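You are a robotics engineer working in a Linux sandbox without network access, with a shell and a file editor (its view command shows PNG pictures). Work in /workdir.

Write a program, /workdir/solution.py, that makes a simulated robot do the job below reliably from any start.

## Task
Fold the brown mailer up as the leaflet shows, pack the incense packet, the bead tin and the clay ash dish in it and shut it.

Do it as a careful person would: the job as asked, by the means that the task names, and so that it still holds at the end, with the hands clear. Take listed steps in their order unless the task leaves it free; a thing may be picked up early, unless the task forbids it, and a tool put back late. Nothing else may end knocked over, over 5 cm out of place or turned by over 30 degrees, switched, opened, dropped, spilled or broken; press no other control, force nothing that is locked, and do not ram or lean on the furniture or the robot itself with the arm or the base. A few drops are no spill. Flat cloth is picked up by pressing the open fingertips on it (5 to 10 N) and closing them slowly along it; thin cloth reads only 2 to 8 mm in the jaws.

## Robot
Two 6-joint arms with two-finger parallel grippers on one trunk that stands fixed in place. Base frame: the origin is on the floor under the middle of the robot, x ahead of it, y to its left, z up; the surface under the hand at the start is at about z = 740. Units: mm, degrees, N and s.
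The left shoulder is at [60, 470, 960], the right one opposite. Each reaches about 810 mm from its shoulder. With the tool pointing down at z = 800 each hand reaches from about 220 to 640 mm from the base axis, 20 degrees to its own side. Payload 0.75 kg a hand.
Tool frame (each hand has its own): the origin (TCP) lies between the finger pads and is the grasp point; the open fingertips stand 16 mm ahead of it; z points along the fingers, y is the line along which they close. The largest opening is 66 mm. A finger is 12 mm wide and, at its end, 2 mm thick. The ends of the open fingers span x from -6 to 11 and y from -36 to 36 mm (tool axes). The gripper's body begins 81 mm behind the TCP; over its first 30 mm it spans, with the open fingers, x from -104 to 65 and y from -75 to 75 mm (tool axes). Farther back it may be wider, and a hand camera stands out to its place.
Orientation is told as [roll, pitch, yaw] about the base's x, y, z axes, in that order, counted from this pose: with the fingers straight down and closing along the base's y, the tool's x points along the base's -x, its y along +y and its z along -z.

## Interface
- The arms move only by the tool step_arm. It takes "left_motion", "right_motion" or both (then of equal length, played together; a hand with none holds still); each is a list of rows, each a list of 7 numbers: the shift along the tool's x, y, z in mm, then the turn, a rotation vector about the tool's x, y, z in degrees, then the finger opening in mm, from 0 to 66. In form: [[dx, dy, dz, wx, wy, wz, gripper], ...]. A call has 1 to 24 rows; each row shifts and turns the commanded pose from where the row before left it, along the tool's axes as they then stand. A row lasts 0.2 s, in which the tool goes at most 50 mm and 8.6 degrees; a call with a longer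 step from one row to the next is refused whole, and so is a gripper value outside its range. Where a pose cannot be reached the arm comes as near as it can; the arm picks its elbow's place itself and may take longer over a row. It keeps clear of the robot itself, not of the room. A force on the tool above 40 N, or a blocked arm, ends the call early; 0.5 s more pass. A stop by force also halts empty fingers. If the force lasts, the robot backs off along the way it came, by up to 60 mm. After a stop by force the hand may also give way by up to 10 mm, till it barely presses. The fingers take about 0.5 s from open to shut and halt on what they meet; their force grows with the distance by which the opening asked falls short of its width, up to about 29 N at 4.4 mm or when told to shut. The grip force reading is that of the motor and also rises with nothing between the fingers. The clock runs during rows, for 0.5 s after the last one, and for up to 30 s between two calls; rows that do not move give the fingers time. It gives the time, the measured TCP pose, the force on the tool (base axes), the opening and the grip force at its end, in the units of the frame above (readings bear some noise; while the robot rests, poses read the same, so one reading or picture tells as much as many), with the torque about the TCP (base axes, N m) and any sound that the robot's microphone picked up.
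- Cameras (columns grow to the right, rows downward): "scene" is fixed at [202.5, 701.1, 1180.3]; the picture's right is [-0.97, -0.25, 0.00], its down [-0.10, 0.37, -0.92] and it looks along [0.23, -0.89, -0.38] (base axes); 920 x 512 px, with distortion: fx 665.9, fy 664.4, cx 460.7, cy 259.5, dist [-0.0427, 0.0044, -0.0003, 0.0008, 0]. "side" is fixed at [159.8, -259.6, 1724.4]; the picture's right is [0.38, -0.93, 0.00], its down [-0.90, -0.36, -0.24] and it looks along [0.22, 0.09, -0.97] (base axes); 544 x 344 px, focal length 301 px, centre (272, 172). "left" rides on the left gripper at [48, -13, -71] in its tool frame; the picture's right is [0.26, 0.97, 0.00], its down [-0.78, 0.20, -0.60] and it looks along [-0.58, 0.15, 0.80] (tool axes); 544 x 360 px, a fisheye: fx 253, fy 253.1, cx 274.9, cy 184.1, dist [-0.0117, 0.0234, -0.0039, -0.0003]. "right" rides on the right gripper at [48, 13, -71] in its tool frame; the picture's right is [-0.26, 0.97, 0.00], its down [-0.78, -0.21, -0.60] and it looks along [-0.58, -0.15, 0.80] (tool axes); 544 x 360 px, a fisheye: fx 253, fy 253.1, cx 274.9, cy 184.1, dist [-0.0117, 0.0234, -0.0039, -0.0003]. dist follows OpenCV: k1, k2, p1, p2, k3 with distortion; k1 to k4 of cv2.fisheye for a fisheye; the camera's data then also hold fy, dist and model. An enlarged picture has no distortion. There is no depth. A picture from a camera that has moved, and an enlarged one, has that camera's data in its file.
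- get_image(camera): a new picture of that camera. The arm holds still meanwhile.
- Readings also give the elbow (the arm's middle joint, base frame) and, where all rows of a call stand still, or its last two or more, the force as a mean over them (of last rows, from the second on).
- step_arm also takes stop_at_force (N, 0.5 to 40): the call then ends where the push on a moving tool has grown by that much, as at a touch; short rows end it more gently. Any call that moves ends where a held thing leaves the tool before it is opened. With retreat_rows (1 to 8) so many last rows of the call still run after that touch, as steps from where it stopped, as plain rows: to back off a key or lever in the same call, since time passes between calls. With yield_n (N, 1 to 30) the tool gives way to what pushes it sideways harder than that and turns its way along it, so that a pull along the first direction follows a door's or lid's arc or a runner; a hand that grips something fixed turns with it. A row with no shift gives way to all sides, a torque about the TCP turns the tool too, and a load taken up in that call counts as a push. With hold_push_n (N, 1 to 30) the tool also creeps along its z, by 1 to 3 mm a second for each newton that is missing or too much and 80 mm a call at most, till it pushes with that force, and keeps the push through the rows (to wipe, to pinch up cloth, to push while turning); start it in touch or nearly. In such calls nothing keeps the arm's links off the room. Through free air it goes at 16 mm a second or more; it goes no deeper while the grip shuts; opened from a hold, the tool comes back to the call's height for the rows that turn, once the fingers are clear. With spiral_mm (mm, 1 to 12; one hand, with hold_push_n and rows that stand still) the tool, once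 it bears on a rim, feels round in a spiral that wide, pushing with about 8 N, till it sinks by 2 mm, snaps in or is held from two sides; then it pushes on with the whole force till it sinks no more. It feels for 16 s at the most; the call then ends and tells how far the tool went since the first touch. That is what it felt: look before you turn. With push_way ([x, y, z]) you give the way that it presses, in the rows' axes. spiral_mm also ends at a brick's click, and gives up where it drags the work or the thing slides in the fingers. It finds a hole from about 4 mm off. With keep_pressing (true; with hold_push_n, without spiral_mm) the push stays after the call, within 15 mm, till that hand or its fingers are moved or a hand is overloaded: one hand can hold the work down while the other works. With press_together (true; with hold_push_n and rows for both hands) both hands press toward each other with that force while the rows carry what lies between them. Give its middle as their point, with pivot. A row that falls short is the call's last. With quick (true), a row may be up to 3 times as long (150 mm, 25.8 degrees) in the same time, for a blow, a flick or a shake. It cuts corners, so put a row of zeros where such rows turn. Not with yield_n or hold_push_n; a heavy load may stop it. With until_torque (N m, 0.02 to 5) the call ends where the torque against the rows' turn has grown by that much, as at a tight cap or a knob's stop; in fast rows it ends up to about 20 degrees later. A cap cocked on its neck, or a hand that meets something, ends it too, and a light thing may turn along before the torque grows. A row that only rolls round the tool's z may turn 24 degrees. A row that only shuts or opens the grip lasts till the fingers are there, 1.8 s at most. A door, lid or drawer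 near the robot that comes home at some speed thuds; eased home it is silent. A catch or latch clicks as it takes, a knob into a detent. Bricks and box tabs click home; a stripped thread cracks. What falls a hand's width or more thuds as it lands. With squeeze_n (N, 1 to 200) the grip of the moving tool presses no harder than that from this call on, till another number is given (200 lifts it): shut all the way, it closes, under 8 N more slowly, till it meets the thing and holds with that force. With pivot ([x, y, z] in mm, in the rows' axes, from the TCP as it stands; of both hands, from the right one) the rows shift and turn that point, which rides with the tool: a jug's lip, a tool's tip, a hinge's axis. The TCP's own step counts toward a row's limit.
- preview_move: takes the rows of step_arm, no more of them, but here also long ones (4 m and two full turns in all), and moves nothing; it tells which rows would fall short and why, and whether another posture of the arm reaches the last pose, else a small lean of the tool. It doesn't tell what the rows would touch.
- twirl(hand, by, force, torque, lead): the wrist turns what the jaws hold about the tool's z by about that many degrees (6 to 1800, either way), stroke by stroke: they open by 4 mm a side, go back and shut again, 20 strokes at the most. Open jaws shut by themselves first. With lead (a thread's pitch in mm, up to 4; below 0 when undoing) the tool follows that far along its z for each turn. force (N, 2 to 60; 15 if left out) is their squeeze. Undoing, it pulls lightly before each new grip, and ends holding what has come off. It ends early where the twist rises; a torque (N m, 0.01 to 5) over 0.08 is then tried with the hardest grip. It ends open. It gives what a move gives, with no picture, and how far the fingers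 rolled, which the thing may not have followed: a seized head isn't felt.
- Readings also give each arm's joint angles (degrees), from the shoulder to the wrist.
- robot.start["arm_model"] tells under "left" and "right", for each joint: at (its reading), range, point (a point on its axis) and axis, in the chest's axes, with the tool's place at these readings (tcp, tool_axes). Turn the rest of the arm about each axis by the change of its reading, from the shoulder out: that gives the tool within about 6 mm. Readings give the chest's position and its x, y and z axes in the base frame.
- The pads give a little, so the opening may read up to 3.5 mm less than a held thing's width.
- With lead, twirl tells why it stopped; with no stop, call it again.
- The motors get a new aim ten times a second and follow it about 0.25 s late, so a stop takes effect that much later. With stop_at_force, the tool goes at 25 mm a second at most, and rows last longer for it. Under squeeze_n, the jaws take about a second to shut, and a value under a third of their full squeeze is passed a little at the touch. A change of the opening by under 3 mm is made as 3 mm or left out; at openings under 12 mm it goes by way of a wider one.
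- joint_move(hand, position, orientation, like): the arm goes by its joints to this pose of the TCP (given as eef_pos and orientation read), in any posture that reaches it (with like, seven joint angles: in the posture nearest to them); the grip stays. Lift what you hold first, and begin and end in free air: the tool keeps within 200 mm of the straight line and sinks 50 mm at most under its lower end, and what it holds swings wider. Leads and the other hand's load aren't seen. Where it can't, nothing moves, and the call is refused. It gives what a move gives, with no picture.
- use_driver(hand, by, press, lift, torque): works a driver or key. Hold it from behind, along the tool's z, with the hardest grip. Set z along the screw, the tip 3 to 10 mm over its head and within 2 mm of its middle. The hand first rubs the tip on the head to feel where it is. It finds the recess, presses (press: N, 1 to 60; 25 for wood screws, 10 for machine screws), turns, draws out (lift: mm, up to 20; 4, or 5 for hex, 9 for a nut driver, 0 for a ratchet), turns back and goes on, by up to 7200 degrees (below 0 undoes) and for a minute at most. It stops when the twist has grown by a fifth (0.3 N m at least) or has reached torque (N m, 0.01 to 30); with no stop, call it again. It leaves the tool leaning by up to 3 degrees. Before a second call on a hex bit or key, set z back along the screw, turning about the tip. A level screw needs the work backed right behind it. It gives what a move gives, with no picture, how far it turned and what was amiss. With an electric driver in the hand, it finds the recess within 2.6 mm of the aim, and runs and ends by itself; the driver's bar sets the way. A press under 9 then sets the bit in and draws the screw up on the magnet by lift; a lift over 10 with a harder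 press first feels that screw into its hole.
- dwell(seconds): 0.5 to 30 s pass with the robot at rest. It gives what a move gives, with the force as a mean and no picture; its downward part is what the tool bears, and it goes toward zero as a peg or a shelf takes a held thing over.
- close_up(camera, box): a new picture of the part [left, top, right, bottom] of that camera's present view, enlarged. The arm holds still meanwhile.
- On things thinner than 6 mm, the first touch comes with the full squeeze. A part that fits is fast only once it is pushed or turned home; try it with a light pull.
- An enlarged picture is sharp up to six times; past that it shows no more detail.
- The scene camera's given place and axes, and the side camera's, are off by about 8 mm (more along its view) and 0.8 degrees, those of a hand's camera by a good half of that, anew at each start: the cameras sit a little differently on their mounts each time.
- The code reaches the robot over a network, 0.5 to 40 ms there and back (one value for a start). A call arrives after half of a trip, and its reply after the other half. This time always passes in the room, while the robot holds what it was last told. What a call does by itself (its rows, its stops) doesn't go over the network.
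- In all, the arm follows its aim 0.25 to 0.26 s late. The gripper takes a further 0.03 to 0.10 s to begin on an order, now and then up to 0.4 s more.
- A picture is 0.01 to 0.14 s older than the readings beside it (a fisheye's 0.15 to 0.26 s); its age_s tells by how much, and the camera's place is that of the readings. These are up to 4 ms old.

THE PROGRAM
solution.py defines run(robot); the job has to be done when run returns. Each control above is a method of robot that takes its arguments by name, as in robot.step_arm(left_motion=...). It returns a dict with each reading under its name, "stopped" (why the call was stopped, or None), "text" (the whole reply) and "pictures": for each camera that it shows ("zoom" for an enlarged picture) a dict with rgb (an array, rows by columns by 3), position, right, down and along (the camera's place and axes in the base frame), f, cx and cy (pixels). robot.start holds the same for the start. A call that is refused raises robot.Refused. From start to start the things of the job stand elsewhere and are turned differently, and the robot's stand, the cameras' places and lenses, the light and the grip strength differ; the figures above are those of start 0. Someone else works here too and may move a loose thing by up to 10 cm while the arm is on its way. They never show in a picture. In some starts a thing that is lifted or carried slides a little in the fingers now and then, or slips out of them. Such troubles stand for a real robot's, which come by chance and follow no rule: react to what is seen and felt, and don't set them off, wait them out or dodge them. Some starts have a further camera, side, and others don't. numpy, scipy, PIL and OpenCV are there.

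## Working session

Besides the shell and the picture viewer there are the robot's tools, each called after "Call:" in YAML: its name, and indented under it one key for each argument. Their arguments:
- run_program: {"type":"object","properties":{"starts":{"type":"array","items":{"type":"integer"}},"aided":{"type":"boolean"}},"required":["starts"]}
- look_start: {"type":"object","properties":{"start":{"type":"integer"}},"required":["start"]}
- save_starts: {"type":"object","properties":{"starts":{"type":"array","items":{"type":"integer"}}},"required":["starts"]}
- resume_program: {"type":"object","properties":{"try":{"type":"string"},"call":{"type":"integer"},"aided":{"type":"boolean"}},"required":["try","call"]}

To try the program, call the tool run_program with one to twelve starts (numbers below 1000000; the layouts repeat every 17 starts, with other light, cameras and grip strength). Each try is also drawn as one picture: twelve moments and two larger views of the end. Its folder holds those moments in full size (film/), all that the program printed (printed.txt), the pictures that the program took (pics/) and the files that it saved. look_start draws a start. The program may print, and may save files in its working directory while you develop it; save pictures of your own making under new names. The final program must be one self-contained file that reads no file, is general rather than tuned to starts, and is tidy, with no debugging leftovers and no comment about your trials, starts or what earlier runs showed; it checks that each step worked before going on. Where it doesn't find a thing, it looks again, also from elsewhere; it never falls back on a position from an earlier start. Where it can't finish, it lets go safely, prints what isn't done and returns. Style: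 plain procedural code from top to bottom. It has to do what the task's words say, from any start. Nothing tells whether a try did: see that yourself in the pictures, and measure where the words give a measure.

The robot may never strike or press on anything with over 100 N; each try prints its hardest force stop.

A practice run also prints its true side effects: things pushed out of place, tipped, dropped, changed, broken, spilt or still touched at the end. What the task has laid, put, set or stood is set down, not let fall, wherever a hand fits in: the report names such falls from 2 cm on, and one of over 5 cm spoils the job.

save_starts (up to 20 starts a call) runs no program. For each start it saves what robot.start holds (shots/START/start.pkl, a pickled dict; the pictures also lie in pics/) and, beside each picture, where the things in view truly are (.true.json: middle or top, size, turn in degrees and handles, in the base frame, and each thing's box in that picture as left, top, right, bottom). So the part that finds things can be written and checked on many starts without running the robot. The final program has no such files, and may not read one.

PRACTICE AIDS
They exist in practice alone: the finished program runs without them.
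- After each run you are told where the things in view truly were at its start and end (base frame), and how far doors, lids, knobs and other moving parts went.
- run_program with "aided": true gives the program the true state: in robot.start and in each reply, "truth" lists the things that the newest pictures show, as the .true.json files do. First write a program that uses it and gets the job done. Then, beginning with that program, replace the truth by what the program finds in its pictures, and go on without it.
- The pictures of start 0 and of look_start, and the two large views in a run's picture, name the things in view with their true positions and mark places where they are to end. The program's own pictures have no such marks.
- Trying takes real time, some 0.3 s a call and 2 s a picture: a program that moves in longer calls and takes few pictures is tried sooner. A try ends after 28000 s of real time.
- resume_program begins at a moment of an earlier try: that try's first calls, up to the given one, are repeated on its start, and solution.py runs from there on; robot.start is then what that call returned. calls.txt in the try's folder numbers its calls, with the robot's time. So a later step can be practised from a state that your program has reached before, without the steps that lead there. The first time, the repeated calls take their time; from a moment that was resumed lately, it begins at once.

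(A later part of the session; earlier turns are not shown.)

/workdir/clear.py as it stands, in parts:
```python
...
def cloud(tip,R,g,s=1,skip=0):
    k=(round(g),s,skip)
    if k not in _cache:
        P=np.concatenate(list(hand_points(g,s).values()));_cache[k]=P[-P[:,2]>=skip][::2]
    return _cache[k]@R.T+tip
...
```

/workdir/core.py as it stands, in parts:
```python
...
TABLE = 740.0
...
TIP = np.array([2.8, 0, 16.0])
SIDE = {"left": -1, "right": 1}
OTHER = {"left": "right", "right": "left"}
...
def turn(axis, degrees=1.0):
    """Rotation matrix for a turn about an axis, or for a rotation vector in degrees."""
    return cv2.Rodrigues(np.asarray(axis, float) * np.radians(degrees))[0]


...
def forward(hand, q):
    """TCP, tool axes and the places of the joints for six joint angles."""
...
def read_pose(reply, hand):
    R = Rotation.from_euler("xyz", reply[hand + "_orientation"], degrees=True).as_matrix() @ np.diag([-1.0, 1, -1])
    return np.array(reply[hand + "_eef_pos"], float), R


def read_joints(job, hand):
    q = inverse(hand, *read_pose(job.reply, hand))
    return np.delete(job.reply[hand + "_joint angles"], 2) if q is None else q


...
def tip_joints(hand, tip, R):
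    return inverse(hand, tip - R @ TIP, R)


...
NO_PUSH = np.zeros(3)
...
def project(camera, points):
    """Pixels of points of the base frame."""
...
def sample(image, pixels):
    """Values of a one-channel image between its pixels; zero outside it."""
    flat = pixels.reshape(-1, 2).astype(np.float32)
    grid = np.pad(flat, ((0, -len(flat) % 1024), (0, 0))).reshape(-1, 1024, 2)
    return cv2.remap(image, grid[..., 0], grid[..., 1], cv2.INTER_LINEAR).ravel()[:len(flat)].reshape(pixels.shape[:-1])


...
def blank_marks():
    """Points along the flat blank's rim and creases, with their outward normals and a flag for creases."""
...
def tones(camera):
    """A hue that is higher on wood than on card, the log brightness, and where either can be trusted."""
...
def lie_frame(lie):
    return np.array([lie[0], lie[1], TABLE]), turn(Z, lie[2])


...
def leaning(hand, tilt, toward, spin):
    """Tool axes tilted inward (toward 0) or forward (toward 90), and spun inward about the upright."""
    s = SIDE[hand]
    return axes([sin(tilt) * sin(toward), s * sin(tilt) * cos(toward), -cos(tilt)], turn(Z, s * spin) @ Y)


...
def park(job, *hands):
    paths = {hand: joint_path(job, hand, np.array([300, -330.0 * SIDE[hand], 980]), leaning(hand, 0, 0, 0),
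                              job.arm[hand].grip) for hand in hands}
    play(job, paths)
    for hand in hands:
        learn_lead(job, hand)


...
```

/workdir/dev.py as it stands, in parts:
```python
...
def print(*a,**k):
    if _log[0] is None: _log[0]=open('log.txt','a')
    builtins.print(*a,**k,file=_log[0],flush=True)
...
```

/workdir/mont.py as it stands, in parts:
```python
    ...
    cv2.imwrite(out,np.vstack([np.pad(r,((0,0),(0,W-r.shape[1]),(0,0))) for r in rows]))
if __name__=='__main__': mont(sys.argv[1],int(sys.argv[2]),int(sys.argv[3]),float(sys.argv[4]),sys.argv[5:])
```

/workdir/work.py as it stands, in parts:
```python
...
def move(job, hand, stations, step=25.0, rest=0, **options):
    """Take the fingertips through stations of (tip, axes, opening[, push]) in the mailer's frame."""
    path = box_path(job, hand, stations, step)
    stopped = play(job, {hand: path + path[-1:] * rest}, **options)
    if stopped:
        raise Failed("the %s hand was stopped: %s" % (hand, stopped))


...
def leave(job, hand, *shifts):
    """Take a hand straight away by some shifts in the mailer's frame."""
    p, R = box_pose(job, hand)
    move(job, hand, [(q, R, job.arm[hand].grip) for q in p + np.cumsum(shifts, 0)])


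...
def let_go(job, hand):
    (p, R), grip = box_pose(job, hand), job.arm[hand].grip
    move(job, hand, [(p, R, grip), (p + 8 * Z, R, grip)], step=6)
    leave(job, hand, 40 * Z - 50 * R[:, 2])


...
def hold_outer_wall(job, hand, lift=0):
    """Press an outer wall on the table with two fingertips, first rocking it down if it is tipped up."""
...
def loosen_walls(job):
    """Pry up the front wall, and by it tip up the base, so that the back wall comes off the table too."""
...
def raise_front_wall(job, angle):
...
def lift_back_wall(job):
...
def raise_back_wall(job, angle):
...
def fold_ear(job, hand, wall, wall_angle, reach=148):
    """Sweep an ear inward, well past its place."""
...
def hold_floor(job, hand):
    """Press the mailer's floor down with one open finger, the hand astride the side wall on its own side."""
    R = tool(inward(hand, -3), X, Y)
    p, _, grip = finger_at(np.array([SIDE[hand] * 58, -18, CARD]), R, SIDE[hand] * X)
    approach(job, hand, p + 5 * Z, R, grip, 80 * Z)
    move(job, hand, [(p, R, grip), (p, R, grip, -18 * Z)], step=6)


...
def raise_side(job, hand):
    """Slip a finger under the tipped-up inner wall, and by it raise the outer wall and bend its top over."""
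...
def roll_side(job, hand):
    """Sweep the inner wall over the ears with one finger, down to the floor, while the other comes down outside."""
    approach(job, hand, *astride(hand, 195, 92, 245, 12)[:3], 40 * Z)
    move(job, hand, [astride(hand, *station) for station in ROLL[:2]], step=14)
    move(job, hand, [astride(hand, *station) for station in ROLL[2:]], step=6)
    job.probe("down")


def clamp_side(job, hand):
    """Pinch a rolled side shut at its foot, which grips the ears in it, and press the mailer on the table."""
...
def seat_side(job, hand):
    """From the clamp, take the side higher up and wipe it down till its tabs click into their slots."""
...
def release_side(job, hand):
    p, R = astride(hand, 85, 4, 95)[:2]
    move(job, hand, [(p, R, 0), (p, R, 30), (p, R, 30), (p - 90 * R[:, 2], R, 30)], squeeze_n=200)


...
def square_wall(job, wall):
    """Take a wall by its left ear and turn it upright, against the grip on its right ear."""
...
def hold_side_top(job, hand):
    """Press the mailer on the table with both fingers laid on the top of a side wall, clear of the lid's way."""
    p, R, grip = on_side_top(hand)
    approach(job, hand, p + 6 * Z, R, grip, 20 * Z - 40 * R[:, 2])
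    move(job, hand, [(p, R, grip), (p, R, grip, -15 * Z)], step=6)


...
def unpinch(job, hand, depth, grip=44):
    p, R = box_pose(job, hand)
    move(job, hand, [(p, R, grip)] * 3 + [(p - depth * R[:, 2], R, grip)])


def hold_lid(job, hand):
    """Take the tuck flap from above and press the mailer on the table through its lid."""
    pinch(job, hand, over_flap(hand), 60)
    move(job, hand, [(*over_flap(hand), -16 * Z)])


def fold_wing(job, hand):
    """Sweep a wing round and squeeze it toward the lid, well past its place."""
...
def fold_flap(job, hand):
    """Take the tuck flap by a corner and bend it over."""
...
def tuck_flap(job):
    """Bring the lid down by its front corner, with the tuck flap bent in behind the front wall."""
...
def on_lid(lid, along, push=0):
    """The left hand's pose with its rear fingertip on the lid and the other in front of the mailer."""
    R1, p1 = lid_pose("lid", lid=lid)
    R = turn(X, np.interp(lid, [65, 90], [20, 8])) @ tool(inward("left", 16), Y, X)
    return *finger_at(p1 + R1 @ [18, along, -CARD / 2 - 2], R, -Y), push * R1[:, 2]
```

View /workdir/a.png

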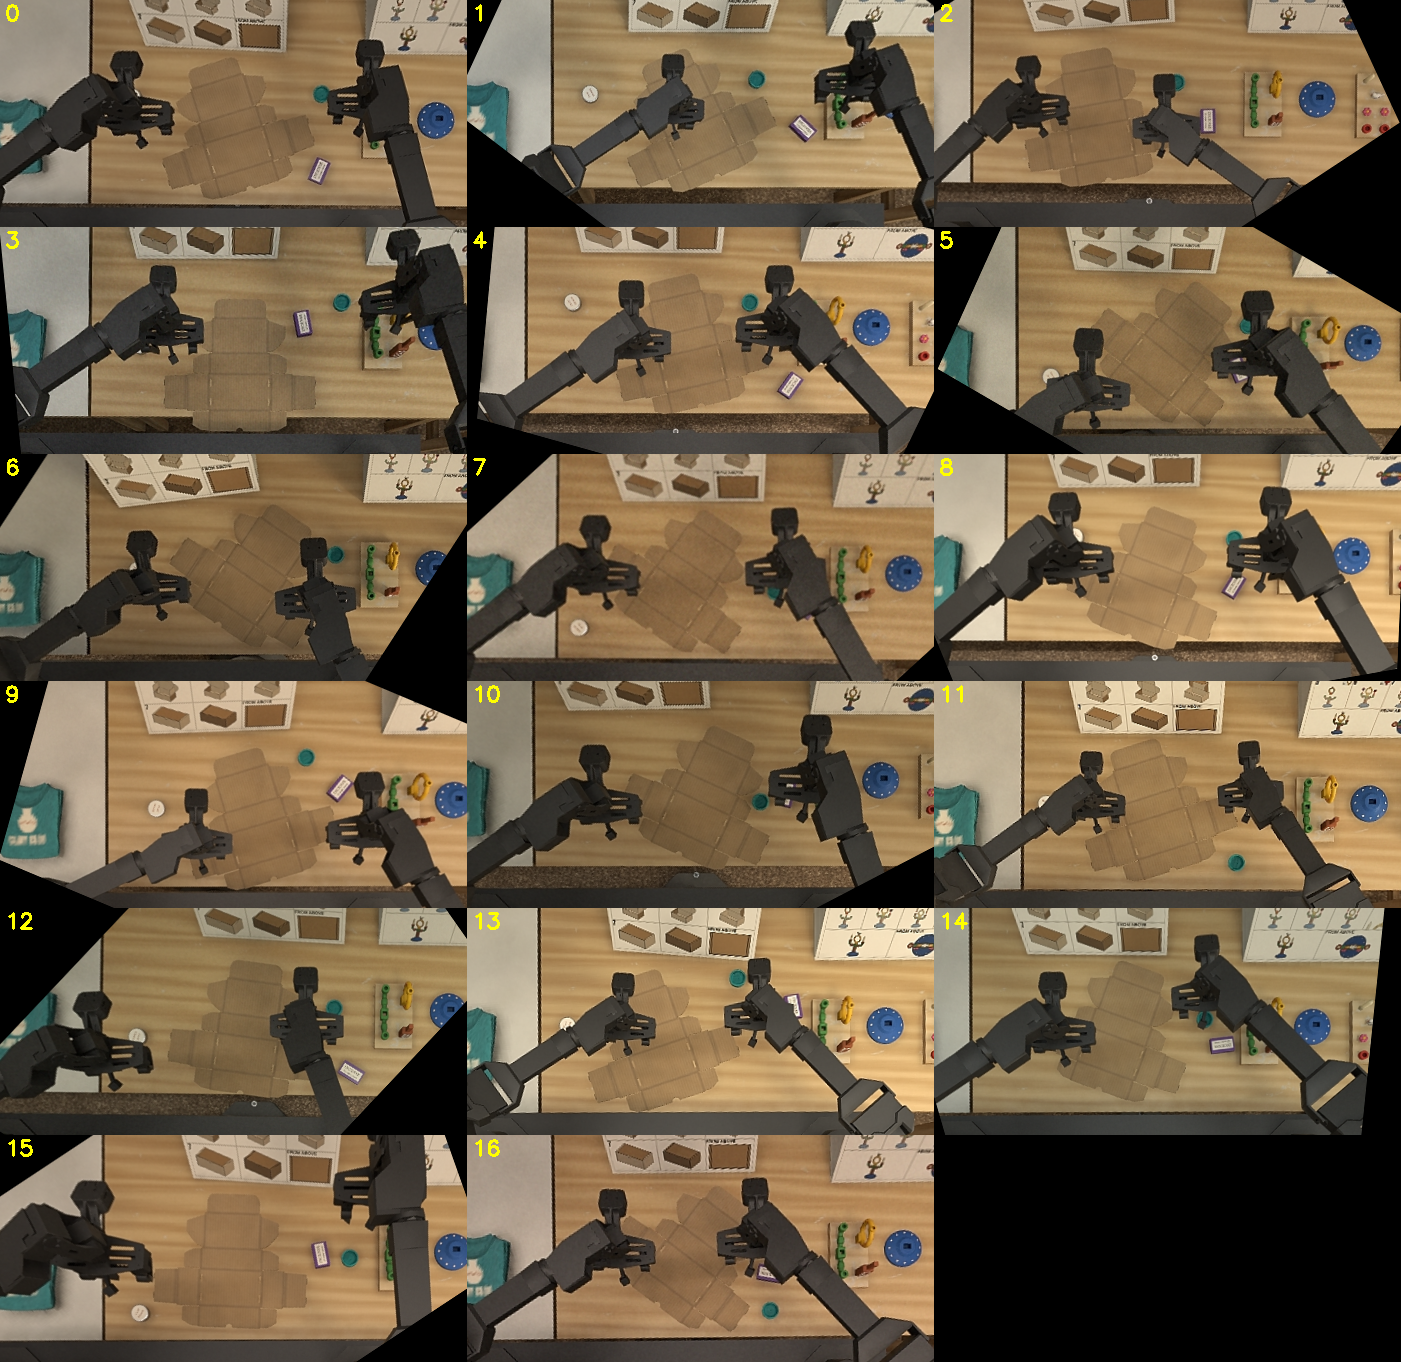

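```bash
cd /workdir && for r in 023_start4 041_start4 062_start4 064_start4 065_start4 066_start4; do echo "#### $r"; cat runs/$r/solution.py; done
```

```text
#### 023_start4
import sys; sys.path.insert(0,'/workdir')
from dev import *
def run(robot):
    robot=Rob(robot);job=new_job(robot);job.fixed=robot.start['pictures']
    job.lies=[truth_lie(robot.start)];job.origin,job.frame=lie_frame(job.lies[0])
    park(job,'left','right')
    for h in SIDE: survey(job,h)
    calibrate(job);print('lie',job.lies)
    mark(job,'cal')
    drag(job,np.array([max(355,job.lies[0][0]),25,-90.]))
    park(job,'left','right');truth_show(job)
    refind(job)
    mark(job,'drag')
#### 041_start4
import sys; sys.path.insert(0,'/workdir')
from dev import *
def run(robot):
    job=resume(robot,'023_start4','drag');k=[0]
    job.fixed=pickle.load(open('/workdir/shots/4/start.pkl','rb'))['pictures']
    def probe(n):
        if n in('shut','up'): print(n,[(job.reply[h+'_opening'],job.reply[h+'_grip_force']) for h in SIDE])
    job.probe=probe
    true_lie(job)
    loosen_walls(job);peek(job,[0,0,50],150,'a1');true_lie(job,state(job))
    mark(job,'loose')
    raise_front_wall(job,20);lift_back_wall(job);raise_back_wall(job,58);state(job)
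    mark(job,'walls')
    fold_ear(job,'left','back',82,142);fold_ear(job,'left','front',82,142);peek(job,[0,0,50],150,'a2');state(job)
    hold_outer_wall(job,'left');let_go(job,'right');state(job)
    fold_ear(job,'right','back',78,142);fold_ear(job,'right','front',78,142);peek(job,[0,0,50],150,'a3');state(job)
    mark(job,'ears')
#### 062_start4
import sys; sys.path.insert(0,'/workdir')
from dev import *
def run(robot):
    job=resume(robot,'041_start4','loose');fixed(job,4)
    job.probe=lambda t: full(job,t) if t in('front','back') and not hasattr(job,'ears') else None
    raise_front_wall(job,20)
    lift_back_wall(job)
    raise_back_wall(job,58)
    full(job,'walls');peek(job,(0,0,50),150,'a1');mark(job,'walls');job.ears=1
    for w in('front','back'): fold_ear(job,'left',w,86)
    hold_outer_wall(job,'left');let_go(job,'right')
    for w in('front','back'): fold_ear(job,'right',w,86)
    full(job,'ears');peek(job,(0,0,50),150,'a2');mark(job,'ears')
#### 064_start4
import sys; sys.path.insert(0,'/workdir')
from dev import *
def run(robot):
    job=resume(robot,'062_start4','ears');fixed(job,4)
    def pr(t):
        if t in('front','back','pinched'): ang(job,t,'left','fw bw lfe lbe')
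        else: tab(job,t,job.h)
    job.probe=pr
    job.h='left'
    hold_floor(job,'right');let_go(job,'left')
    square_wall(job,'front');ang(job,'f','left','fw bw lfe lbe')
    square_wall(job,'back');ang(job,'b','left','fw bw lfe lbe')
    mark(job,'squared')
    leave(job,'left',-120*X)
    raise_side(job,'left');ang(job,'r','left','fw bw lfe lbe')
    mark(job,'lraised')
    roll_side(job,'left');clamp_side(job,'left');peek(job,(-90,0,40),80,'a1')
    seat_side(job,'left');peek(job,(-90,0,40),80,'a2');mark(job,'lseated')
    job.h='right'
    let_go(job,'right');leave(job,'right',40*Z)
    raise_side(job,'right')
    mark(job,'rraised')
    roll_side(job,'right');clamp_side(job,'right');peek(job,(90,0,40),80,'a3','side')
    seat_side(job,'right');peek(job,(90,0,40),80,'a4','side');mark(job,'rseated')
#### 065_start4
import sys; sys.path.insert(0,'/workdir')
from dev import *
def run(robot):
    job=resume(robot,'064_start4','rseated');fixed(job,4)
    job.h='left'
    def pr(t):
        ang(job,t,job.h,'l lf tf llw rlw bw','scene');print('     ',angles(job.robot.last))
    job.probe=pr
    release_side(job,'left');release_side(job,'right');park(job,'left','right')
    true_lie(job);peek(job,(0,0,90),150,'a0');mark(job,'box')
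    pinch(job,'right',on_lid('right'),100)
    fold_wing(job,'left');peek(job,(0,0,90),150,'a1')
    fold_flap(job,'left');peek(job,(0,0,90),150,'a2')
    unpinch(job,'right',100);job.h='right'
    fold_wing(job,'right')
    unpinch(job,'left',70,30);park(job,'left','right');peek(job,(0,0,90),150,'a3');true_lie(job);mark(job,'wings');job.h='left'
    shut_lid(job,'left');peek(job,(0,0,60),100,'a4');mark(job,'tucked')
#### 066_start4
import sys; sys.path.insert(0,'/workdir')
from dev import *
def run(robot):
    job=resume(robot,'065_start4','box');fixed(job,4)
    job.h='left'
    def pr(t):
        ang(job,t,job.h,'l tf llw rlw bw','scene');print('     ',angles(job.robot.last)[-36:],'aim',box_pose(job,job.h)[0])
    job.probe=pr
    hold_lid(job,'right');mark(job,'held')
    fold_wing(job,'left');peek(job,(0,0,90),150,'a1')
    unpinch(job,'right',60);park(job,'right');true_lie(job);job.h='right'
    hold_lid(job,'left')
    fold_wing(job,'right');peek(job,(0,0,90),150,'a2')
    unpinch(job,'left',60);park(job,'left','right');true_lie(job);mark(job,'wings');job.h='left'
    fold_flap(job,'left');park(job,'left');true_lie(job);peek(job,(0,0,90),150,'a3');mark(job,'flap')
    shut_lid(job,'left');peek(job,(0,0,60),100,'a4');mark(job,'tucked')
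```

```bash
cd /workdir && cat > steps.py <<'E'
from pack import *


def close_lid(job):
    for station in ((71, 184, 1), (78, 188, 2), (84, 192, 3), (90, 195, 4), (90, 195, 10)):
        move(job, "left", [on_lid(*station)], step=7, rest=1)
    job.robot.dwell(seconds=10)


def fold_up(job, look):
    look('flat')
    loosen_walls(job)
    look('loose')
    raise_front_wall(job, 20)
    look('front')
    lift_back_wall(job)
    look('lifted')
    raise_back_wall(job, 58)
    look('walls')
    for wall in ("front", "back"):
        fold_ear(job, "left", wall, 86)
    look('lears')
    hold_outer_wall(job, "left")
    let_go(job, "right")
    look('swap')
    for wall in ("front", "back"):
        fold_ear(job, "right", wall, 86)
    look('ears')
    hold_floor(job, "right")
    let_go(job, "left")
    look('floor')
    for wall in ("front", "back"):
        square_wall(job, wall)
    leave(job, "left", -120 * X)
    look('squared')
    for hand in SIDE:
        raise_side(job, hand)
        look(hand + 'raised')
        roll_side(job, hand)
        clamp_side(job, hand)
        seat_side(job, hand)
        if hand == "left":
            let_go(job, "right")
            leave(job, "right", 40 * Z)
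            look('lseated')
    for hand in SIDE:
        release_side(job, hand)
    park(job, *SIDE)
    look('box')


def shut(job, look):
    for hand in SIDE:
        hold_lid(job, OTHER[hand])
        look(hand + 'held')
        fold_wing(job, hand)
        unpinch(job, OTHER[hand], 60)
        park(job, *SIDE)
        look(hand + 'wing')
    hold_side_top(job, "right")
    look('top')
    fold_flap(job, "left")
    look('flap')
    tuck_flap(job)
    close_lid(job)
    let_go(job, "right")
    let_go(job, "left")
    park(job, *SIDE)
    look('shut')
E
cat > mock.py <<'E'
import core,work,pack,steps,sys,inspect
from steps import *
from clear import cloud
np.set_printoptions(precision=0,suppress=True,linewidth=220)
LOG=[]
def reply(job):
    r={'text':'','stopped':None}
    for h,a in job.arm.items():
        p,R,_=forward(h,a.aim);r[h+'_eef_pos']=p;r[h+'_orientation']=Rotation.from_matrix(R@np.diag([-1.,1,-1])).as_euler('xyz',degrees=True)
        r[h+'_opening']=a.grip if a.grip>0 else 2.5;r[h+'_grip_force']=8;r[h+'_joint angles']=np.insert(a.aim,2,0)
    return r
def play(job,paths,**k):
    st=[f.function for f in inspect.stack(0)[1:] if f.function not in('<module>','run','fold_up','shut','<listcomp>')][::-1]
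    for h,path in paths.items():
        for q,g,push in path:
            a=job.arm[h];a.aim,a.grip,a.push=q,g,push;LOG.append((job.stage+':'+'/'.join(st[:3]),h,q,g,job.arm[OTHER[h]].aim,job.arm[OTHER[h]].grip))
    job.reply=reply(job);job.clicks+=1
    if 'pry' in st: 
        for h in SIDE: job.reply[h+'_opening']=58
for m in(core,work,pack,steps): m.play=play
def run(lie):
    LOG.clear()
    job=SimpleNamespace(arm={h:SimpleNamespace(fit=np.zeros(14),grip=66.,push=NO_PUSH,bias=np.zeros(6),drift=np.zeros(6),aim=tip_joints(h,np.array([300,-330.*SIDE[h],980]),leaning(h,0,0,0))) for h in SIDE},
        clicks=0,probe=lambda *a:None,robot=SimpleNamespace(dwell=lambda **k:None),lies=[np.array(lie,float)],stage='')
    job.reply=reply(job);job.origin,job.frame=lie_frame(lie)
    def look(n): job.stage=n
    fold_up(job,look);shut(job,look)
    return job
def summary(job):
    out={}
    for st,h,q,g,qo,go in LOG: out.setdefault((st,h),[]).append((q,g))
    return out
if __name__=='__main__':
    job=run([float(a) for a in sys.argv[1:4]])
    for (st,h),v in summary(job).items():
        Q=np.array([q for q,g in v]);P=np.concatenate([cloud(forward(h,q)[0]+forward(h,q)[1]@TIP,forward(h,q)[1],g,SIDE[h]) for q,g in v]);L=(P-job.origin)@job.frame
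        low=lambda z:(np.abs(L[L[:,2]<z,0]).max() if (L[:,2]<z).any() else 0)
        print('%-48s'%st[:48],h[0],'q2<%.0f q3>%.0f q4 %.0f..%.0f q5 %.0f..%.0f q6 %.0f..%.0f'%(Q[:,1].max(),Q[:,2].min(),Q[:,3].min(),Q[:,3].max(),Q[:,4].min(),Q[:,4].max(),Q[:,5].min(),Q[:,5].max()),'x>%.0f'%P[:,0].min(),'X %.0f %.0f %.0f'%(low(24),low(75),low(140)))
E
python3 mock.py 360 25 -90 | grep -v "move\b.*xxx" | awk '{print}' | grep -v "/arrive\|park\|insist" | cut -c1-135
```

```text
flat:loosen_walls/hold_outer_wall/travel         l q2<24 q3>117 q4 4..70 q5 37..75 q6 -121..22 x>236 X 0 177 264
flat:loosen_walls/hold_outer_wall/swing          l q2<31 q3>120 q4 70..85 q5 34..37 q6 -137..-121 x>277 X 175 264 300
flat:loosen_walls/hold_outer_wall/move           l q2<32 q3>123 q4 86..86 q5 34..34 q6 -138..-138 x>277 X 182 264 303
flat:loosen_walls/pry/approach                   r q2<33 q3>103 q4 0..2 q5 42..73 q6 32..43 x>254 X 238 263 282
flat:loosen_walls/pry/move                       r q2<54 q3>67 q4 -20..2 q5 41..91 q6 42..61 x>297 X 242 262 276
flat:loosen_walls/pry/leave                      r q2<53 q3>64 q4 -20..-20 q5 94..97 q6 60..60 x>297 X 159 210 210
flat:loosen_walls/hold_down/approach             r q2<54 q3>64 q4 -16..43 q5 53..94 q6 -11..55 x>303 X 97 208 219
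flat:loosen_walls/hold_down/move                 r q2<55 q3>68 q4 43..43 q5 52..52 q6 -12..-12 x>417 X 98 199 221
flat:loosen_walls/let_go/move                    l q2<32 q3>123 q4 84..86 q5 34..34 q6 -138..-136 x>277 X 182 264 303
flat:loosen_walls/let_go/leave                   l q2<26 q3>125 q4 66..79 q5 35..40 q6 -132..-118 x>277 X 0 266 296
flat:loosen_walls/pry/approach                   l q2<43 q3>80 q4 -20..61 q5 38..86 q6 -108..155 x>190 X 238 262 285
flat:loosen_walls/pry/move                       l q2<63 q3>55 q4 -22..34 q5 37..100 q6 36..155 x>190 X 242 262 276
flat:loosen_walls/pry/leave                      l q2<61 q3>51 q4 -22..34 q5 86..105 q6 60..132 x>267 X 159 210 210
flat:loosen_walls/approach/travel                l q2<58 q3>57 q4 -0..30 q5 55..98 q6 135..152 x>196 X 0 66 153
flat:loosen_walls/swing/move                     l q2<38 q3>75 q4 -0..17 q5 49..59 q6 124..151 x>204 X 51 68 161
flat:loosen_walls/leave/move                     l q2<25 q3>91 q4 6..7 q5 57..61 q6 139..139 x>253 X 0 0 66
flat:loosen_walls/let_go/move                    r q2<55 q3>68 q4 43..43 q5 52..53 q6 -12..-11 x>417 X 98 199 221
flat:loosen_walls/let_go/leave                   r q2<51 q3>70 q4 39..42 q5 54..60 q6 -10..-8 x>419 X 0 199 222
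flat:loosen_walls/hold_outer_wall/travel         r q2<42 q3>75 q4 41..62 q5 38..58 q6 -105..-17 x>318 X 0 126 264
flat:loosen_walls/hold_outer_wall/swing          r q2<33 q3>109 q4 62..85 q5 31..38 q6 -130..-105 x>277 X 175 264 300
flat:loosen_walls/hold_outer_wall/move           r q2<34 q3>117 q4 86..86 q5 31..31 q6 -131..-131 x>277 X 182 264 303
loose:raise_front_wall/approach/travel           l q2<32 q3>93 q4 -0..4 q5 55..59 q6 143..152 x>196 X 0 51 73
loose:raise_front_wall/swing/move                l q2<44 q3>76 q4 -0..0 q5 49..61 q6 142..151 x>204 X 51 68 157
loose:raise_front_wall/crease/move               l q2<44 q3>75 q4 0..0 q5 60..61 q6 142..142 x>299 X 0 61 157
loose:raise_front_wall/leave/move                l q2<34 q3>88 q4 0..0 q5 58..64 q6 146..147 x>241 X 0 56 78
front:lift_back_wall/approach/travel             l q2<54 q3>72 q4 2..54 q5 64..83 q6 -78..138 x>251 X 0 230 274
front:lift_back_wall/move                        l q2<56 q3>75 q4 55..59 q5 67..77 q6 -89..-80 x>391 X 122 225 274
front:lift_back_wall/swing/move                  l q2<56 q3>75 q4 58..101 q5 32..77 q6 -157..-80 x>310 X 112 232 278
lifted:raise_back_wall/approach/travel           l q2<45 q3>87 q4 61..88 q5 66..71 q6 -91..-88 x>365 X 0 262 322
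lifted:raise_back_wall/move                      l q2<46 q3>99 q4 90..95 q5 61..66 q6 -93..-89 x>365 X 0 251 363
lifted:raise_back_wall/swing/move                l q2<53 q3>78 q4 48..95 q5 61..84 q6 -142..-89 x>336 X 132 223 326
lifted:raise_back_wall/crease/move               l q2<53 q3>78 q4 48..50 q5 84..84 q6 -143..-141 x>336 X 191 225 270
lifted:raise_back_wall/leave/move                l q2<46 q3>100 q4 77..84 q5 71..76 q6 -113..-112 x>357 X 0 259 376
walls:fold_ear/approach/travel                   l q2<41 q3>99 q4 57..121 q5 41..71 q6 -167..-121 x>206 X 0 325 374
walls:fold_ear/swing/move                        l q2<46 q3>95 q4 61..133 q5 33..61 q6 -169..-134 x>206 X 254 275 349
walls:fold_ear/crease/move                       l q2<38 q3>114 q4 103..112 q5 33..36 q6 -145..-145 x>254 X 89 185 249
walls:fold_ear/leave/move                        l q2<35 q3>120 q4 91..114 q5 35..42 q6 -150..-145 x>265 X 117 275 308
lears:hold_outer_wall/travel                     l q2<26 q3>120 q4 70..96 q5 37..38 q6 -141..-121 x>286 X 0 259 291
lears:hold_outer_wall/swing/move                 l q2<31 q3>120 q4 70..85 q5 34..37 q6 -137..-121 x>277 X 175 264 300
lears:hold_outer_wall/move                       l q2<32 q3>123 q4 86..86 q5 34..34 q6 -138..-138 x>277 X 182 264 303
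lears:let_go/move                                r q2<34 q3>117 q4 84..86 q5 31..31 q6 -131..-129 x>277 X 182 264 303
lears:let_go/leave/move                          r q2<29 q3>118 q4 66..80 q5 32..36 q6 -125..-112 x>277 X 0 266 296
swap:fold_ear/approach/travel                    r q2<43 q3>95 q4 60..129 q5 37..63 q6 -164..-120 x>213 X 0 314 361
swap:fold_ear/swing/move                         r q2<48 q3>89 q4 62..138 q5 28..60 q6 -165..-128 x>213 X 235 264 336
swap:fold_ear/crease/move                        r q2<41 q3>106 q4 102..111 q5 28..32 q6 -138..-137 x>254 X 89 186 266
swap:fold_ear/leave/move                         r q2<38 q3>112 q4 94..115 q5 30..38 q6 -145..-138 x>265 X 117 279 324
ears:hold_floor/approach/travel                  r q2<36 q3>77 q4 -2..102 q5 37..69 q6 -143..-123 x>216 X 0 259 296
ears:hold_floor/move                             r q2<45 q3>80 q4 -2..-2 q5 58..58 q6 -123..-123 x>225 X 132 152 161
ears:let_go/move                                 l q2<32 q3>123 q4 84..86 q5 34..34 q6 -138..-136 x>277 X 182 264 303
ears:let_go/leave/move                           l q2<26 q3>125 q4 66..79 q5 35..40 q6 -132..-118 x>277 X 0 266 296
floor:square_wall/approach/travel                l q2<26 q3>96 q4 -24..60 q5 40..53 q6 -120..-102 x>158 X 0 171 288
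floor:square_wall/move                           l q2<36 q3>96 q4 -42..-4 q5 34..53 q6 -124..-87 x>178 X 110 133 165
floor:leave/move                                 l q2<20 q3>111 q4 -35..-31 q5 31..41 q6 -101..-98 x>178 X 0 0 253
squared:raise_side/approach/travel               l q2<22 q3>129 q4 -31..81 q5 32..55 q6 -100..-59 x>177 X 0 342 364
squared:raise_side/move                          l q2<32 q3>115 q4 86..93 q5 39..53 q6 -70..-35 x>283 X 329 349 434
squared:raise_side/leave/move                    l q2<15 q3>129 q4 77..83 q5 50..54 q6 -43..-40 x>283 X 0 0 292
leftraised:roll_side/approach/travel             l q2<9 q3>125 q4 7..74 q5 38..53 q6 -150..-45 x>209 X 0 0 265
leftraised:roll_side/move                        l q2<37 q3>96 q4 -12..7 q5 30..43 q6 -149..-115 x>211 X 106 128 276
leftraised:clamp_side/move                       l q2<37 q3>96 q4 -13..-13 q5 40..41 q6 -116..-115 x>211 X 106 125 165
leftraised:seat_side/move                        l q2<36 q3>99 q4 -13..-12 q5 40..41 q6 -116..-116 x>211 X 109 128 165
leftraised:let_go/move                           r q2<45 q3>80 q4 -2..-2 q5 58..59 q6 -123..-123 x>225 X 132 152 161
leftraised:let_go/leave/move                     r q2<42 q3>76 q4 -2..-2 q5 62..71 q6 -123..-123 x>225 X 0 140 160
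leftraised:leave/move                            r q2<34 q3>73 q4 -2..-2 q5 74..77 q6 -123..-123 x>225 X 0 0 129
lseated:raise_side/approach/travel               r q2<33 q3>75 q4 2..88 q5 51..76 q6 -121..-57 x>225 X 0 342 364
lseated:raise_side/move                          r q2<33 q3>107 q4 88..99 q5 36..51 q6 -67..-30 x>283 X 329 349 434
lseated:raise_side/leave/move                    r q2<17 q3>124 q4 81..87 q5 45..48 q6 -40..-37 x>283 X 0 0 292
rightraised:roll_side/approach/travel            r q2<12 q3>118 q4 4..78 q5 39..48 q6 -141..-41 x>209 X 0 0 265
rightraised:roll_side/move                       r q2<44 q3>83 q4 -11..3 q5 32..49 q6 -140..-114 x>211 X 106 128 276
rightraised:clamp_side/move                      r q2<43 q3>84 q4 -12..-12 q5 46..48 q6 -114..-114 x>211 X 106 125 165
rightraised:seat_side/move                       r q2<42 q3>87 q4 -12..-11 q5 46..48 q6 -115..-114 x>211 X 109 128 165
rightraised:release_side/move                    l q2<36 q3>99 q4 -13..-11 q5 40..51 q6 -117..-116 x>195 X 117 136 165
rightraised:release_side/move                    r q2<42 q3>87 q4 -12..-10 q5 46..57 q6 -115..-114 x>195 X 117 136 165
box:hold_lid/pinch/approach                      r q2<39 q3>54 q4 1..18 q5 68..76 q6 -46..24 x>254 X 0 0 0
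box:hold_lid/pinch/move                          r q2<39 q3>55 q4 18..18 q5 68..68 q6 -46..-46 x>342 X 0 0 0
box:hold_lid/move                                r q2<39 q3>55 q4 18..18 q5 68..68 q6 -46..-46 x>342 X 0 0 0
leftheld:fold_wing/approach/travel               l q2<46 q3>79 q4 3..63 q5 77..93 q6 -128..22 x>241 X 0 0 303
leftheld:fold_wing/swing/move                    l q2<47 q3>81 q4 67..101 q5 56..87 q6 -143..-129 x>325 X 0 0 275
leftheld:fold_wing/leave/move                    l q2<29 q3>116 q4 91..96 q5 61..64 q6 -143..-142 x>327 X 0 0 273
leftheld:unpinch/move                            r q2<39 q3>54 q4 18..18 q5 68..75 q6 -46..-46 x>342 X 0 0 0
leftwing:hold_lid/pinch/approach                 l q2<31 q3>68 q4 1..20 q5 63..76 q6 -52..24 x>246 X 0 0 0
leftwing:hold_lid/pinch/move                     l q2<31 q3>70 q4 20..20 q5 63..63 q6 -52..-52 x>342 X 0 0 0
leftwing:hold_lid/move                           l q2<31 q3>70 q4 20..20 q5 63..63 q6 -52..-52 x>342 X 0 0 0
rightheld:fold_wing/approach/travel              r q2<48 q3>74 q4 3..66 q5 77..90 q6 -124..23 x>246 X 0 0 281
rightheld:fold_wing/swing/move                   r q2<50 q3>75 q4 70..104 q5 52..84 q6 -140..-125 x>325 X 0 0 241
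rightheld:fold_wing/leave/move                   r q2<32 q3>111 q4 96..101 q5 57..60 q6 -141..-140 x>327 X 0 0 273
rightheld:unpinch/move                           l q2<31 q3>68 q4 19..20 q5 63..70 q6 -52..-52 x>342 X 0 0 0
rightwing:hold_side_top/approach/travel          r q2<27 q3>117 q4 4..105 q5 55..76 q6 -148..23 x>238 X 0 0 277
rightwing:hold_side_top/move                     r q2<36 q3>117 q4 112..112 q5 54..54 q6 -153..-153 x>279 X 0 219 334
top:fold_flap/pinch/approach                     l q2<29 q3>109 q4 6..104 q5 67..76 q6 31..42 x>239 X 0 0 301
top:fold_flap/pinch/move                         l q2<29 q3>109 q4 104..104 q5 67..67 q6 42..42 x>342 X 0 0 224
top:fold_flap/swing/move                         l q2<35 q3>109 q4 104..126 q5 66..76 q6 -79..42 x>302 X 0 0 311
top:fold_flap/unpinch/move                       l q2<28 q3>120 q4 111..119 q5 68..74 q6 -28..-27 x>340 X 0 0 293
flap:tuck_flap/approach/travel                   l q2<38 q3>46 q4 10..106 q5 74..84 q6 -20..139 x>325 X 0 0 273
flap:tuck_flap/move                              l q2<38 q3>56 q4 -18..11 q5 33..75 q6 137..163 x>221 X 0 23 124
flap:close_lid/move                              l q2<32 q3>93 q4 -16..1 q5 33..37 q6 150..162 x>215 X 0 24 126
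flap:let_go/move                                 r q2<36 q3>117 q4 111..112 q5 54..54 q6 -153..-152 x>279 X 0 219 334
flap:let_go/leave/move                           r q2<32 q3>119 q4 101..109 q5 54..55 q6 -150..-143 x>279 X 0 213 304
flap:let_go/move                                 l q2<32 q3>93 q4 1..1 q5 37..38 q6 150..150 x>216 X 0 24 126
flap:let_go/leave/move                           l q2<28 q3>92 q4 1..1 q5 41..50 q6 150..150 x>209 X 0 0 29
```

```bash
cd /workdir && cat > see.py <<'E'
from box import *

# ---------------------------------------------------------------- the table from above

CELL = 3.0
MAP = np.stack(np.meshgrid(np.arange(90, 820, CELL), np.arange(-780, 780, CELL), [TABLE], indexing="ij"), -1)[:, :, 0]


def from_above(camera, image, points):
    """A one-channel picture's values at points of the base frame; zero where they lie out of view."""
    ahead = (points - camera["position"]) @ camera["along"] > 0
    return sample(image.astype(np.float32), project(camera, points)) * ahead


def best_match(image, stencil):
    """The greatest sum of a map under a stencil, and the row and column of its middle there."""
    _, score, _, (column, row) = cv2.minMaxLoc(cv2.filter2D(image, -1, stencil, borderType=cv2.BORDER_CONSTANT))
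    return score, row, column


def search_blank(camera):
    """The lie of the flat blank that fits a picture best, and how well it fits."""
    hue, _, good = tones(camera)
    hue, good = from_above(camera, hue, MAP), (from_above(camera, good, MAP) > 0.99).astype(np.float32)
    smooth = cv2.GaussianBlur(hue * good, (0, 0), 2) / (cv2.GaussianBlur(good, (0, 0), 2) + 1e-3)
    slopes = [np.clip(cv2.Sobel(smooth, -1, *way) / 8, -0.012, 0.012) / 0.012 * good for way in ((0, 1), (1, 0))]
    points, normals, crease = blank_marks()
    found = []
    for yaw in np.arange(-180, 1, 3):
        cells = np.round(points[~crease] @ turn(Z, yaw).T / CELL).astype(int) + 100
        score = 0
        for slope, across in zip(slopes, (normals[~crease] @ turn(Z, yaw).T).T):
            stencil = np.zeros((201, 201), np.float32)
            np.add.at(stencil, (cells[:, 0], cells[:, 1]), across / len(cells))
            score = score + cv2.filter2D(slope, -1, stencil, borderType=cv2.BORDER_CONSTANT)
        found.append((score.max(), *MAP.reshape(-1, 3)[score.argmax(), :2], yaw))
    score, *lie = max(found)
    return np.array(lie), score
E
cat > t2.py <<'E'
import json,glob,pickle,time
from see import *
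np.set_printoptions(precision=0,suppress=True,linewidth=200)
for n in range(17):
    T={}
    for f in sorted(glob.glob('/workdir/shots/%d/pics/*.true.json'%n)):
        for t in json.load(open(f))['things']: T[t['name']]=t
    m=T['brown mailer'];tr=np.array([*m['centre'][:2],m['yaw']])
    S=pickle.load(open('shots/%d/start.pkl'%n,'rb'));o=[];t=time.time()
    for c,cam in S['pictures'].items():
        l,s=search_blank(cam);o.append('%s %.2f %s'%(c,s,l-tr))
    print(n,' | '.join(o),'%.1f'%(time.time()-t))
E
python3 t2.py
```

```text
0 scene 0.62 [-3.  1.  1.] | right 0.15 [  0. -29.   1.] | left 0.31 [ 3. 13. -2.] | side 0.35 [ 0. -5.  1.] 2.3
1 scene 0.21 [14.  5.  3.] | right 0.22 [-7. -7.  0.] | left 0.15 [-7. -1.  0.] | side 0.33 [-1. 11.  0.] 2.3
2 scene 0.54 [-7. 13.  1.] | right 0.13 [ 143. -698.   10.] | left 0.30 [17. 34. -8.] | side 0.28 [14.  7. -2.] 2.3
3 scene 0.40 [14. 11.  0.] | right 0.14 [   5. -283.  -21.] | left 0.23 [-10.  -4.   0.] | side 0.22 [-7. -1.  0.] 2.4
4 scene 0.48 [ 2. 25.  2.] | right 0.27 [-1. 10. -1.] | left 0.27 [-19.   1.  -1.] | side 0.31 [ 5. -5. -1.] 2.4
5 scene 0.50 [-1.  9.  0.] | right 0.36 [29. -6. -3.] | left 0.34 [ 5. 18.  3.] | side 0.24 [ 5. 15.  0.] 2.4
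6 scene 0.25 [31. 32. -1.] | right 0.16 [ 109. -589.   32.] | left 0.18 [-26.   5.  -1.] | side 0.18 [  82. -253.  119.] 2.5
7 scene 0.39 [ 7. 35. -2.] | right 0.25 [ 25. -10.  -2.] | left 0.35 [ 4. 11.  1.] | side 0.33 [-2. -4. -2.] 2.4
8 scene 0.32 [11. 16. -1.] | right 0.18 [ -1. -29.   2.] | left 0.24 [ 2.  1. -1.] | side 0.32 [ 2.  4. -1.] 2.4
9 scene 0.40 [ 0.  9. -1.] | right 0.11 [-174. -276.  -22.] | left 0.10 [-213.   99.  -25.] | side 0.17 [-3. -9.  2.] 2.4
10 scene 0.45 [-2. 11.  1.] | right 0.19 [-23. -31.   1.] | left 0.28 [-11.  20.  -2.] | side 0.20 [10. 11.  1.] 2.4
11 scene 0.49 [ 3. -9.  0.] | right 0.24 [ 228. -372. -108.] | left 0.14 [15. -6.  0.] | side 0.28 [-12.   0.   0.] 2.4
12 scene 0.42 [-9. 37.  1.] | right 0.24 [-3.  1.  1.] | left 0.22 [ 3. -8. -5.] | side 0.25 [9. 7. 1.] 2.4
13 scene 0.35 [17. 54.  0.] | right 0.15 [ 245. -408. -108.] | left 0.31 [-7. -9.  6.] | side 0.26 [2. 0. 0.] 2.3
14 scene 0.46 [ 3. 12.  2.] | right 0.22 [ 204. -354.  -70.] | left 0.23 [-3.  0. -1.] | side 0.31 [-3. 12. -1.] 2.3
15 scene 0.53 [  0. -10.  -1.] | right 0.20 [  0. -31.  -1.] | left 0.36 [9. 5. 2.] | side 0.37 [ 3.  2. -1.] 2.3
16 scene 0.50 [-4.  5. -1.] | right 0.33 [ 5. -4. -1.] | left 0.30 [-25.  -4.   2.] | side 0.23 [8. 5. 2.] 2.4
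```

```bash
cd /workdir && cat > t2.py <<'E'
import json,glob,pickle,time
from see import *
import matplotlib; matplotlib.use('Agg')
E
cat > t2.py <<'E'
import json,glob,pickle,time
from see import *
np.set_printoptions(precision=2,suppress=True,linewidth=200)
rows={k:[] for k in('incense packet','bead tin','clay ash dish')}
for n in range(17):
    S=pickle.load(open('shots/%d/start.pkl'%n,'rb'))
    for c,cam in S['pictures'].items():
        if c=='side': continue
        for t in json.load(open('shots/%d/pics/000_%s.true.json'%(n,c)))['things']:
            if t['name'] in rows:
                l,u,r,b=t['box'];cx,cy=(l+r)//2,(u+b)//2
                im=np.pad(cam['rgb'],((80,80),(80,80),(0,0)))[cy+80-40:cy+80+40,cx+80-40:cx+80+40]
                if im.shape==(80,80,3): rows[t['name']].append(im[:,:,::-1])
out=[]
for k,v in rows.items():
    v=v+[v[0]*0]*(-len(v)%17)
    out+=[np.hstack(v[i:i+17]) for i in range(0,len(v),17)]
cv2.imwrite('a.png',np.vstack(out))
E
python3 t2.py
```

```text
Traceback (most recent call last):
  File "/workdir/t2.py", line 11, in <module>
    l,u,r,b=t['box'];cx,cy=(l+r)//2,(u+b)//2
            ~^^^^^^^
KeyError: 'box'
```

View /workdir/a.png

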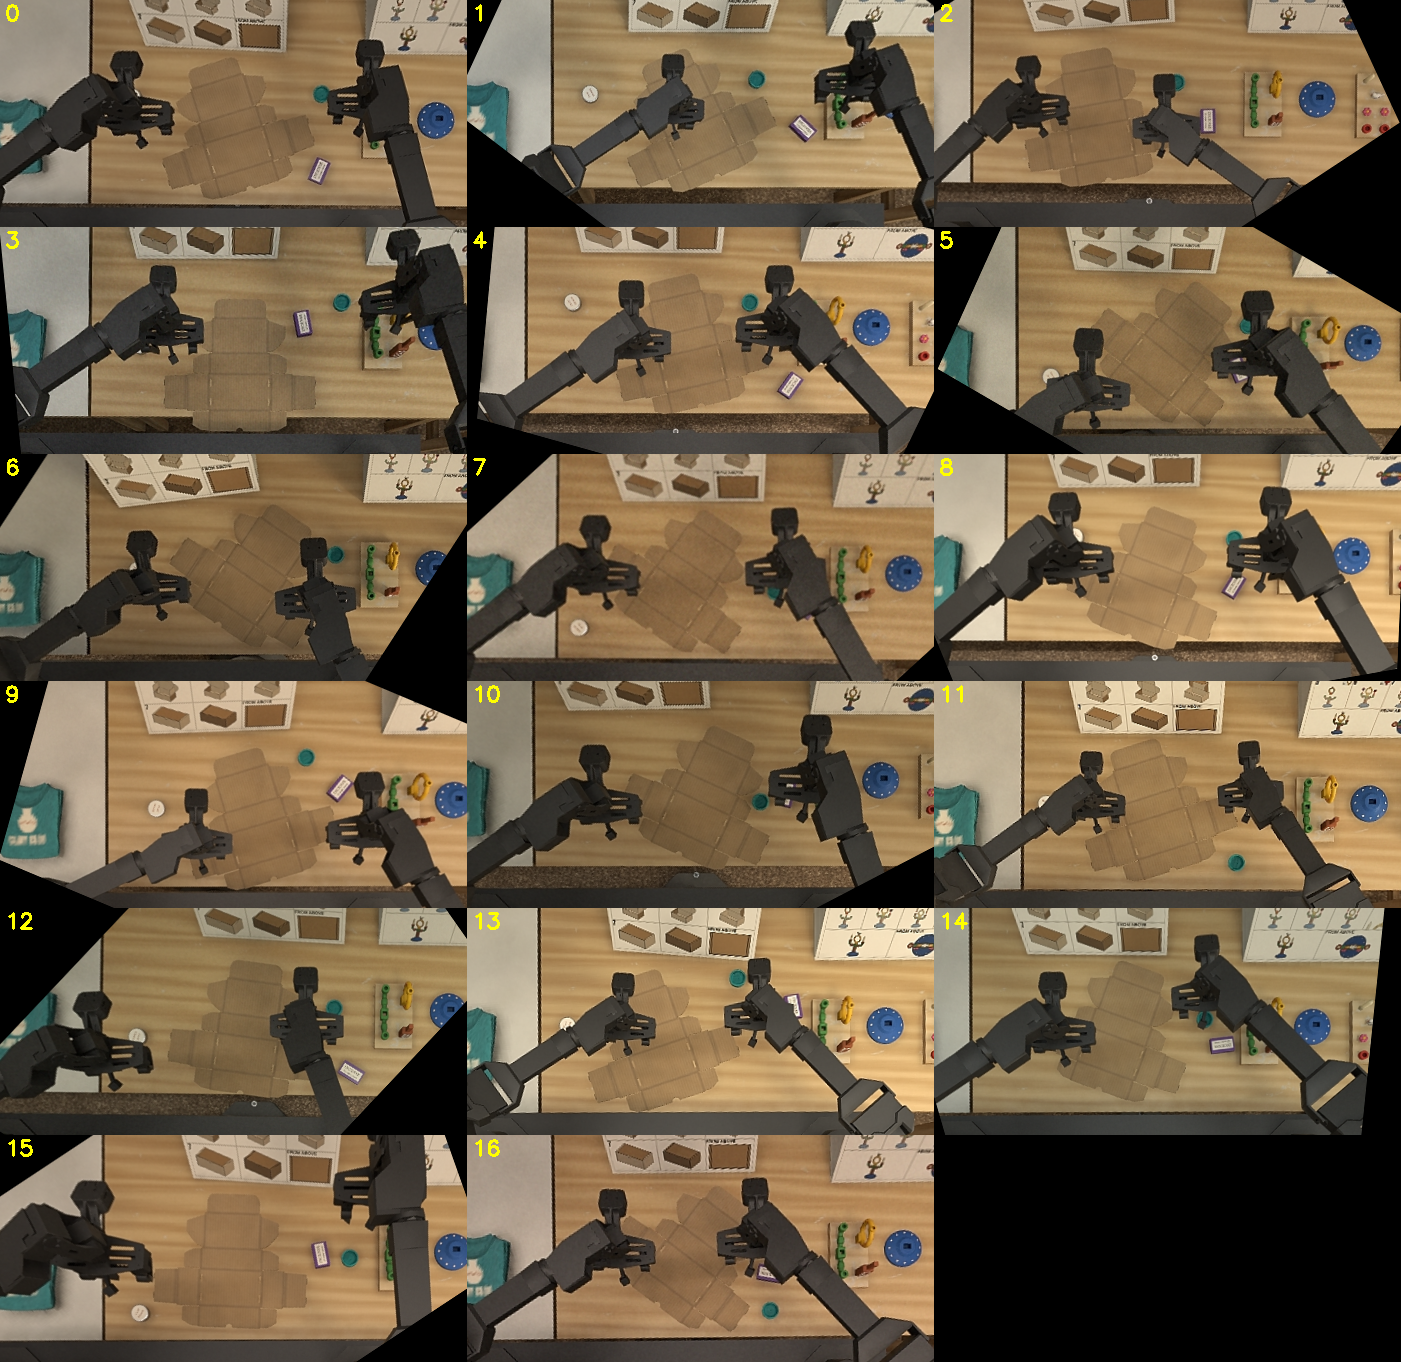

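```bash
cd /workdir && sed -i "s/if t\['name'\] in rows:/if t['name'] in rows and 'box' in t:/" t2.py && python3 t2.py
```

```text
(no output)
```

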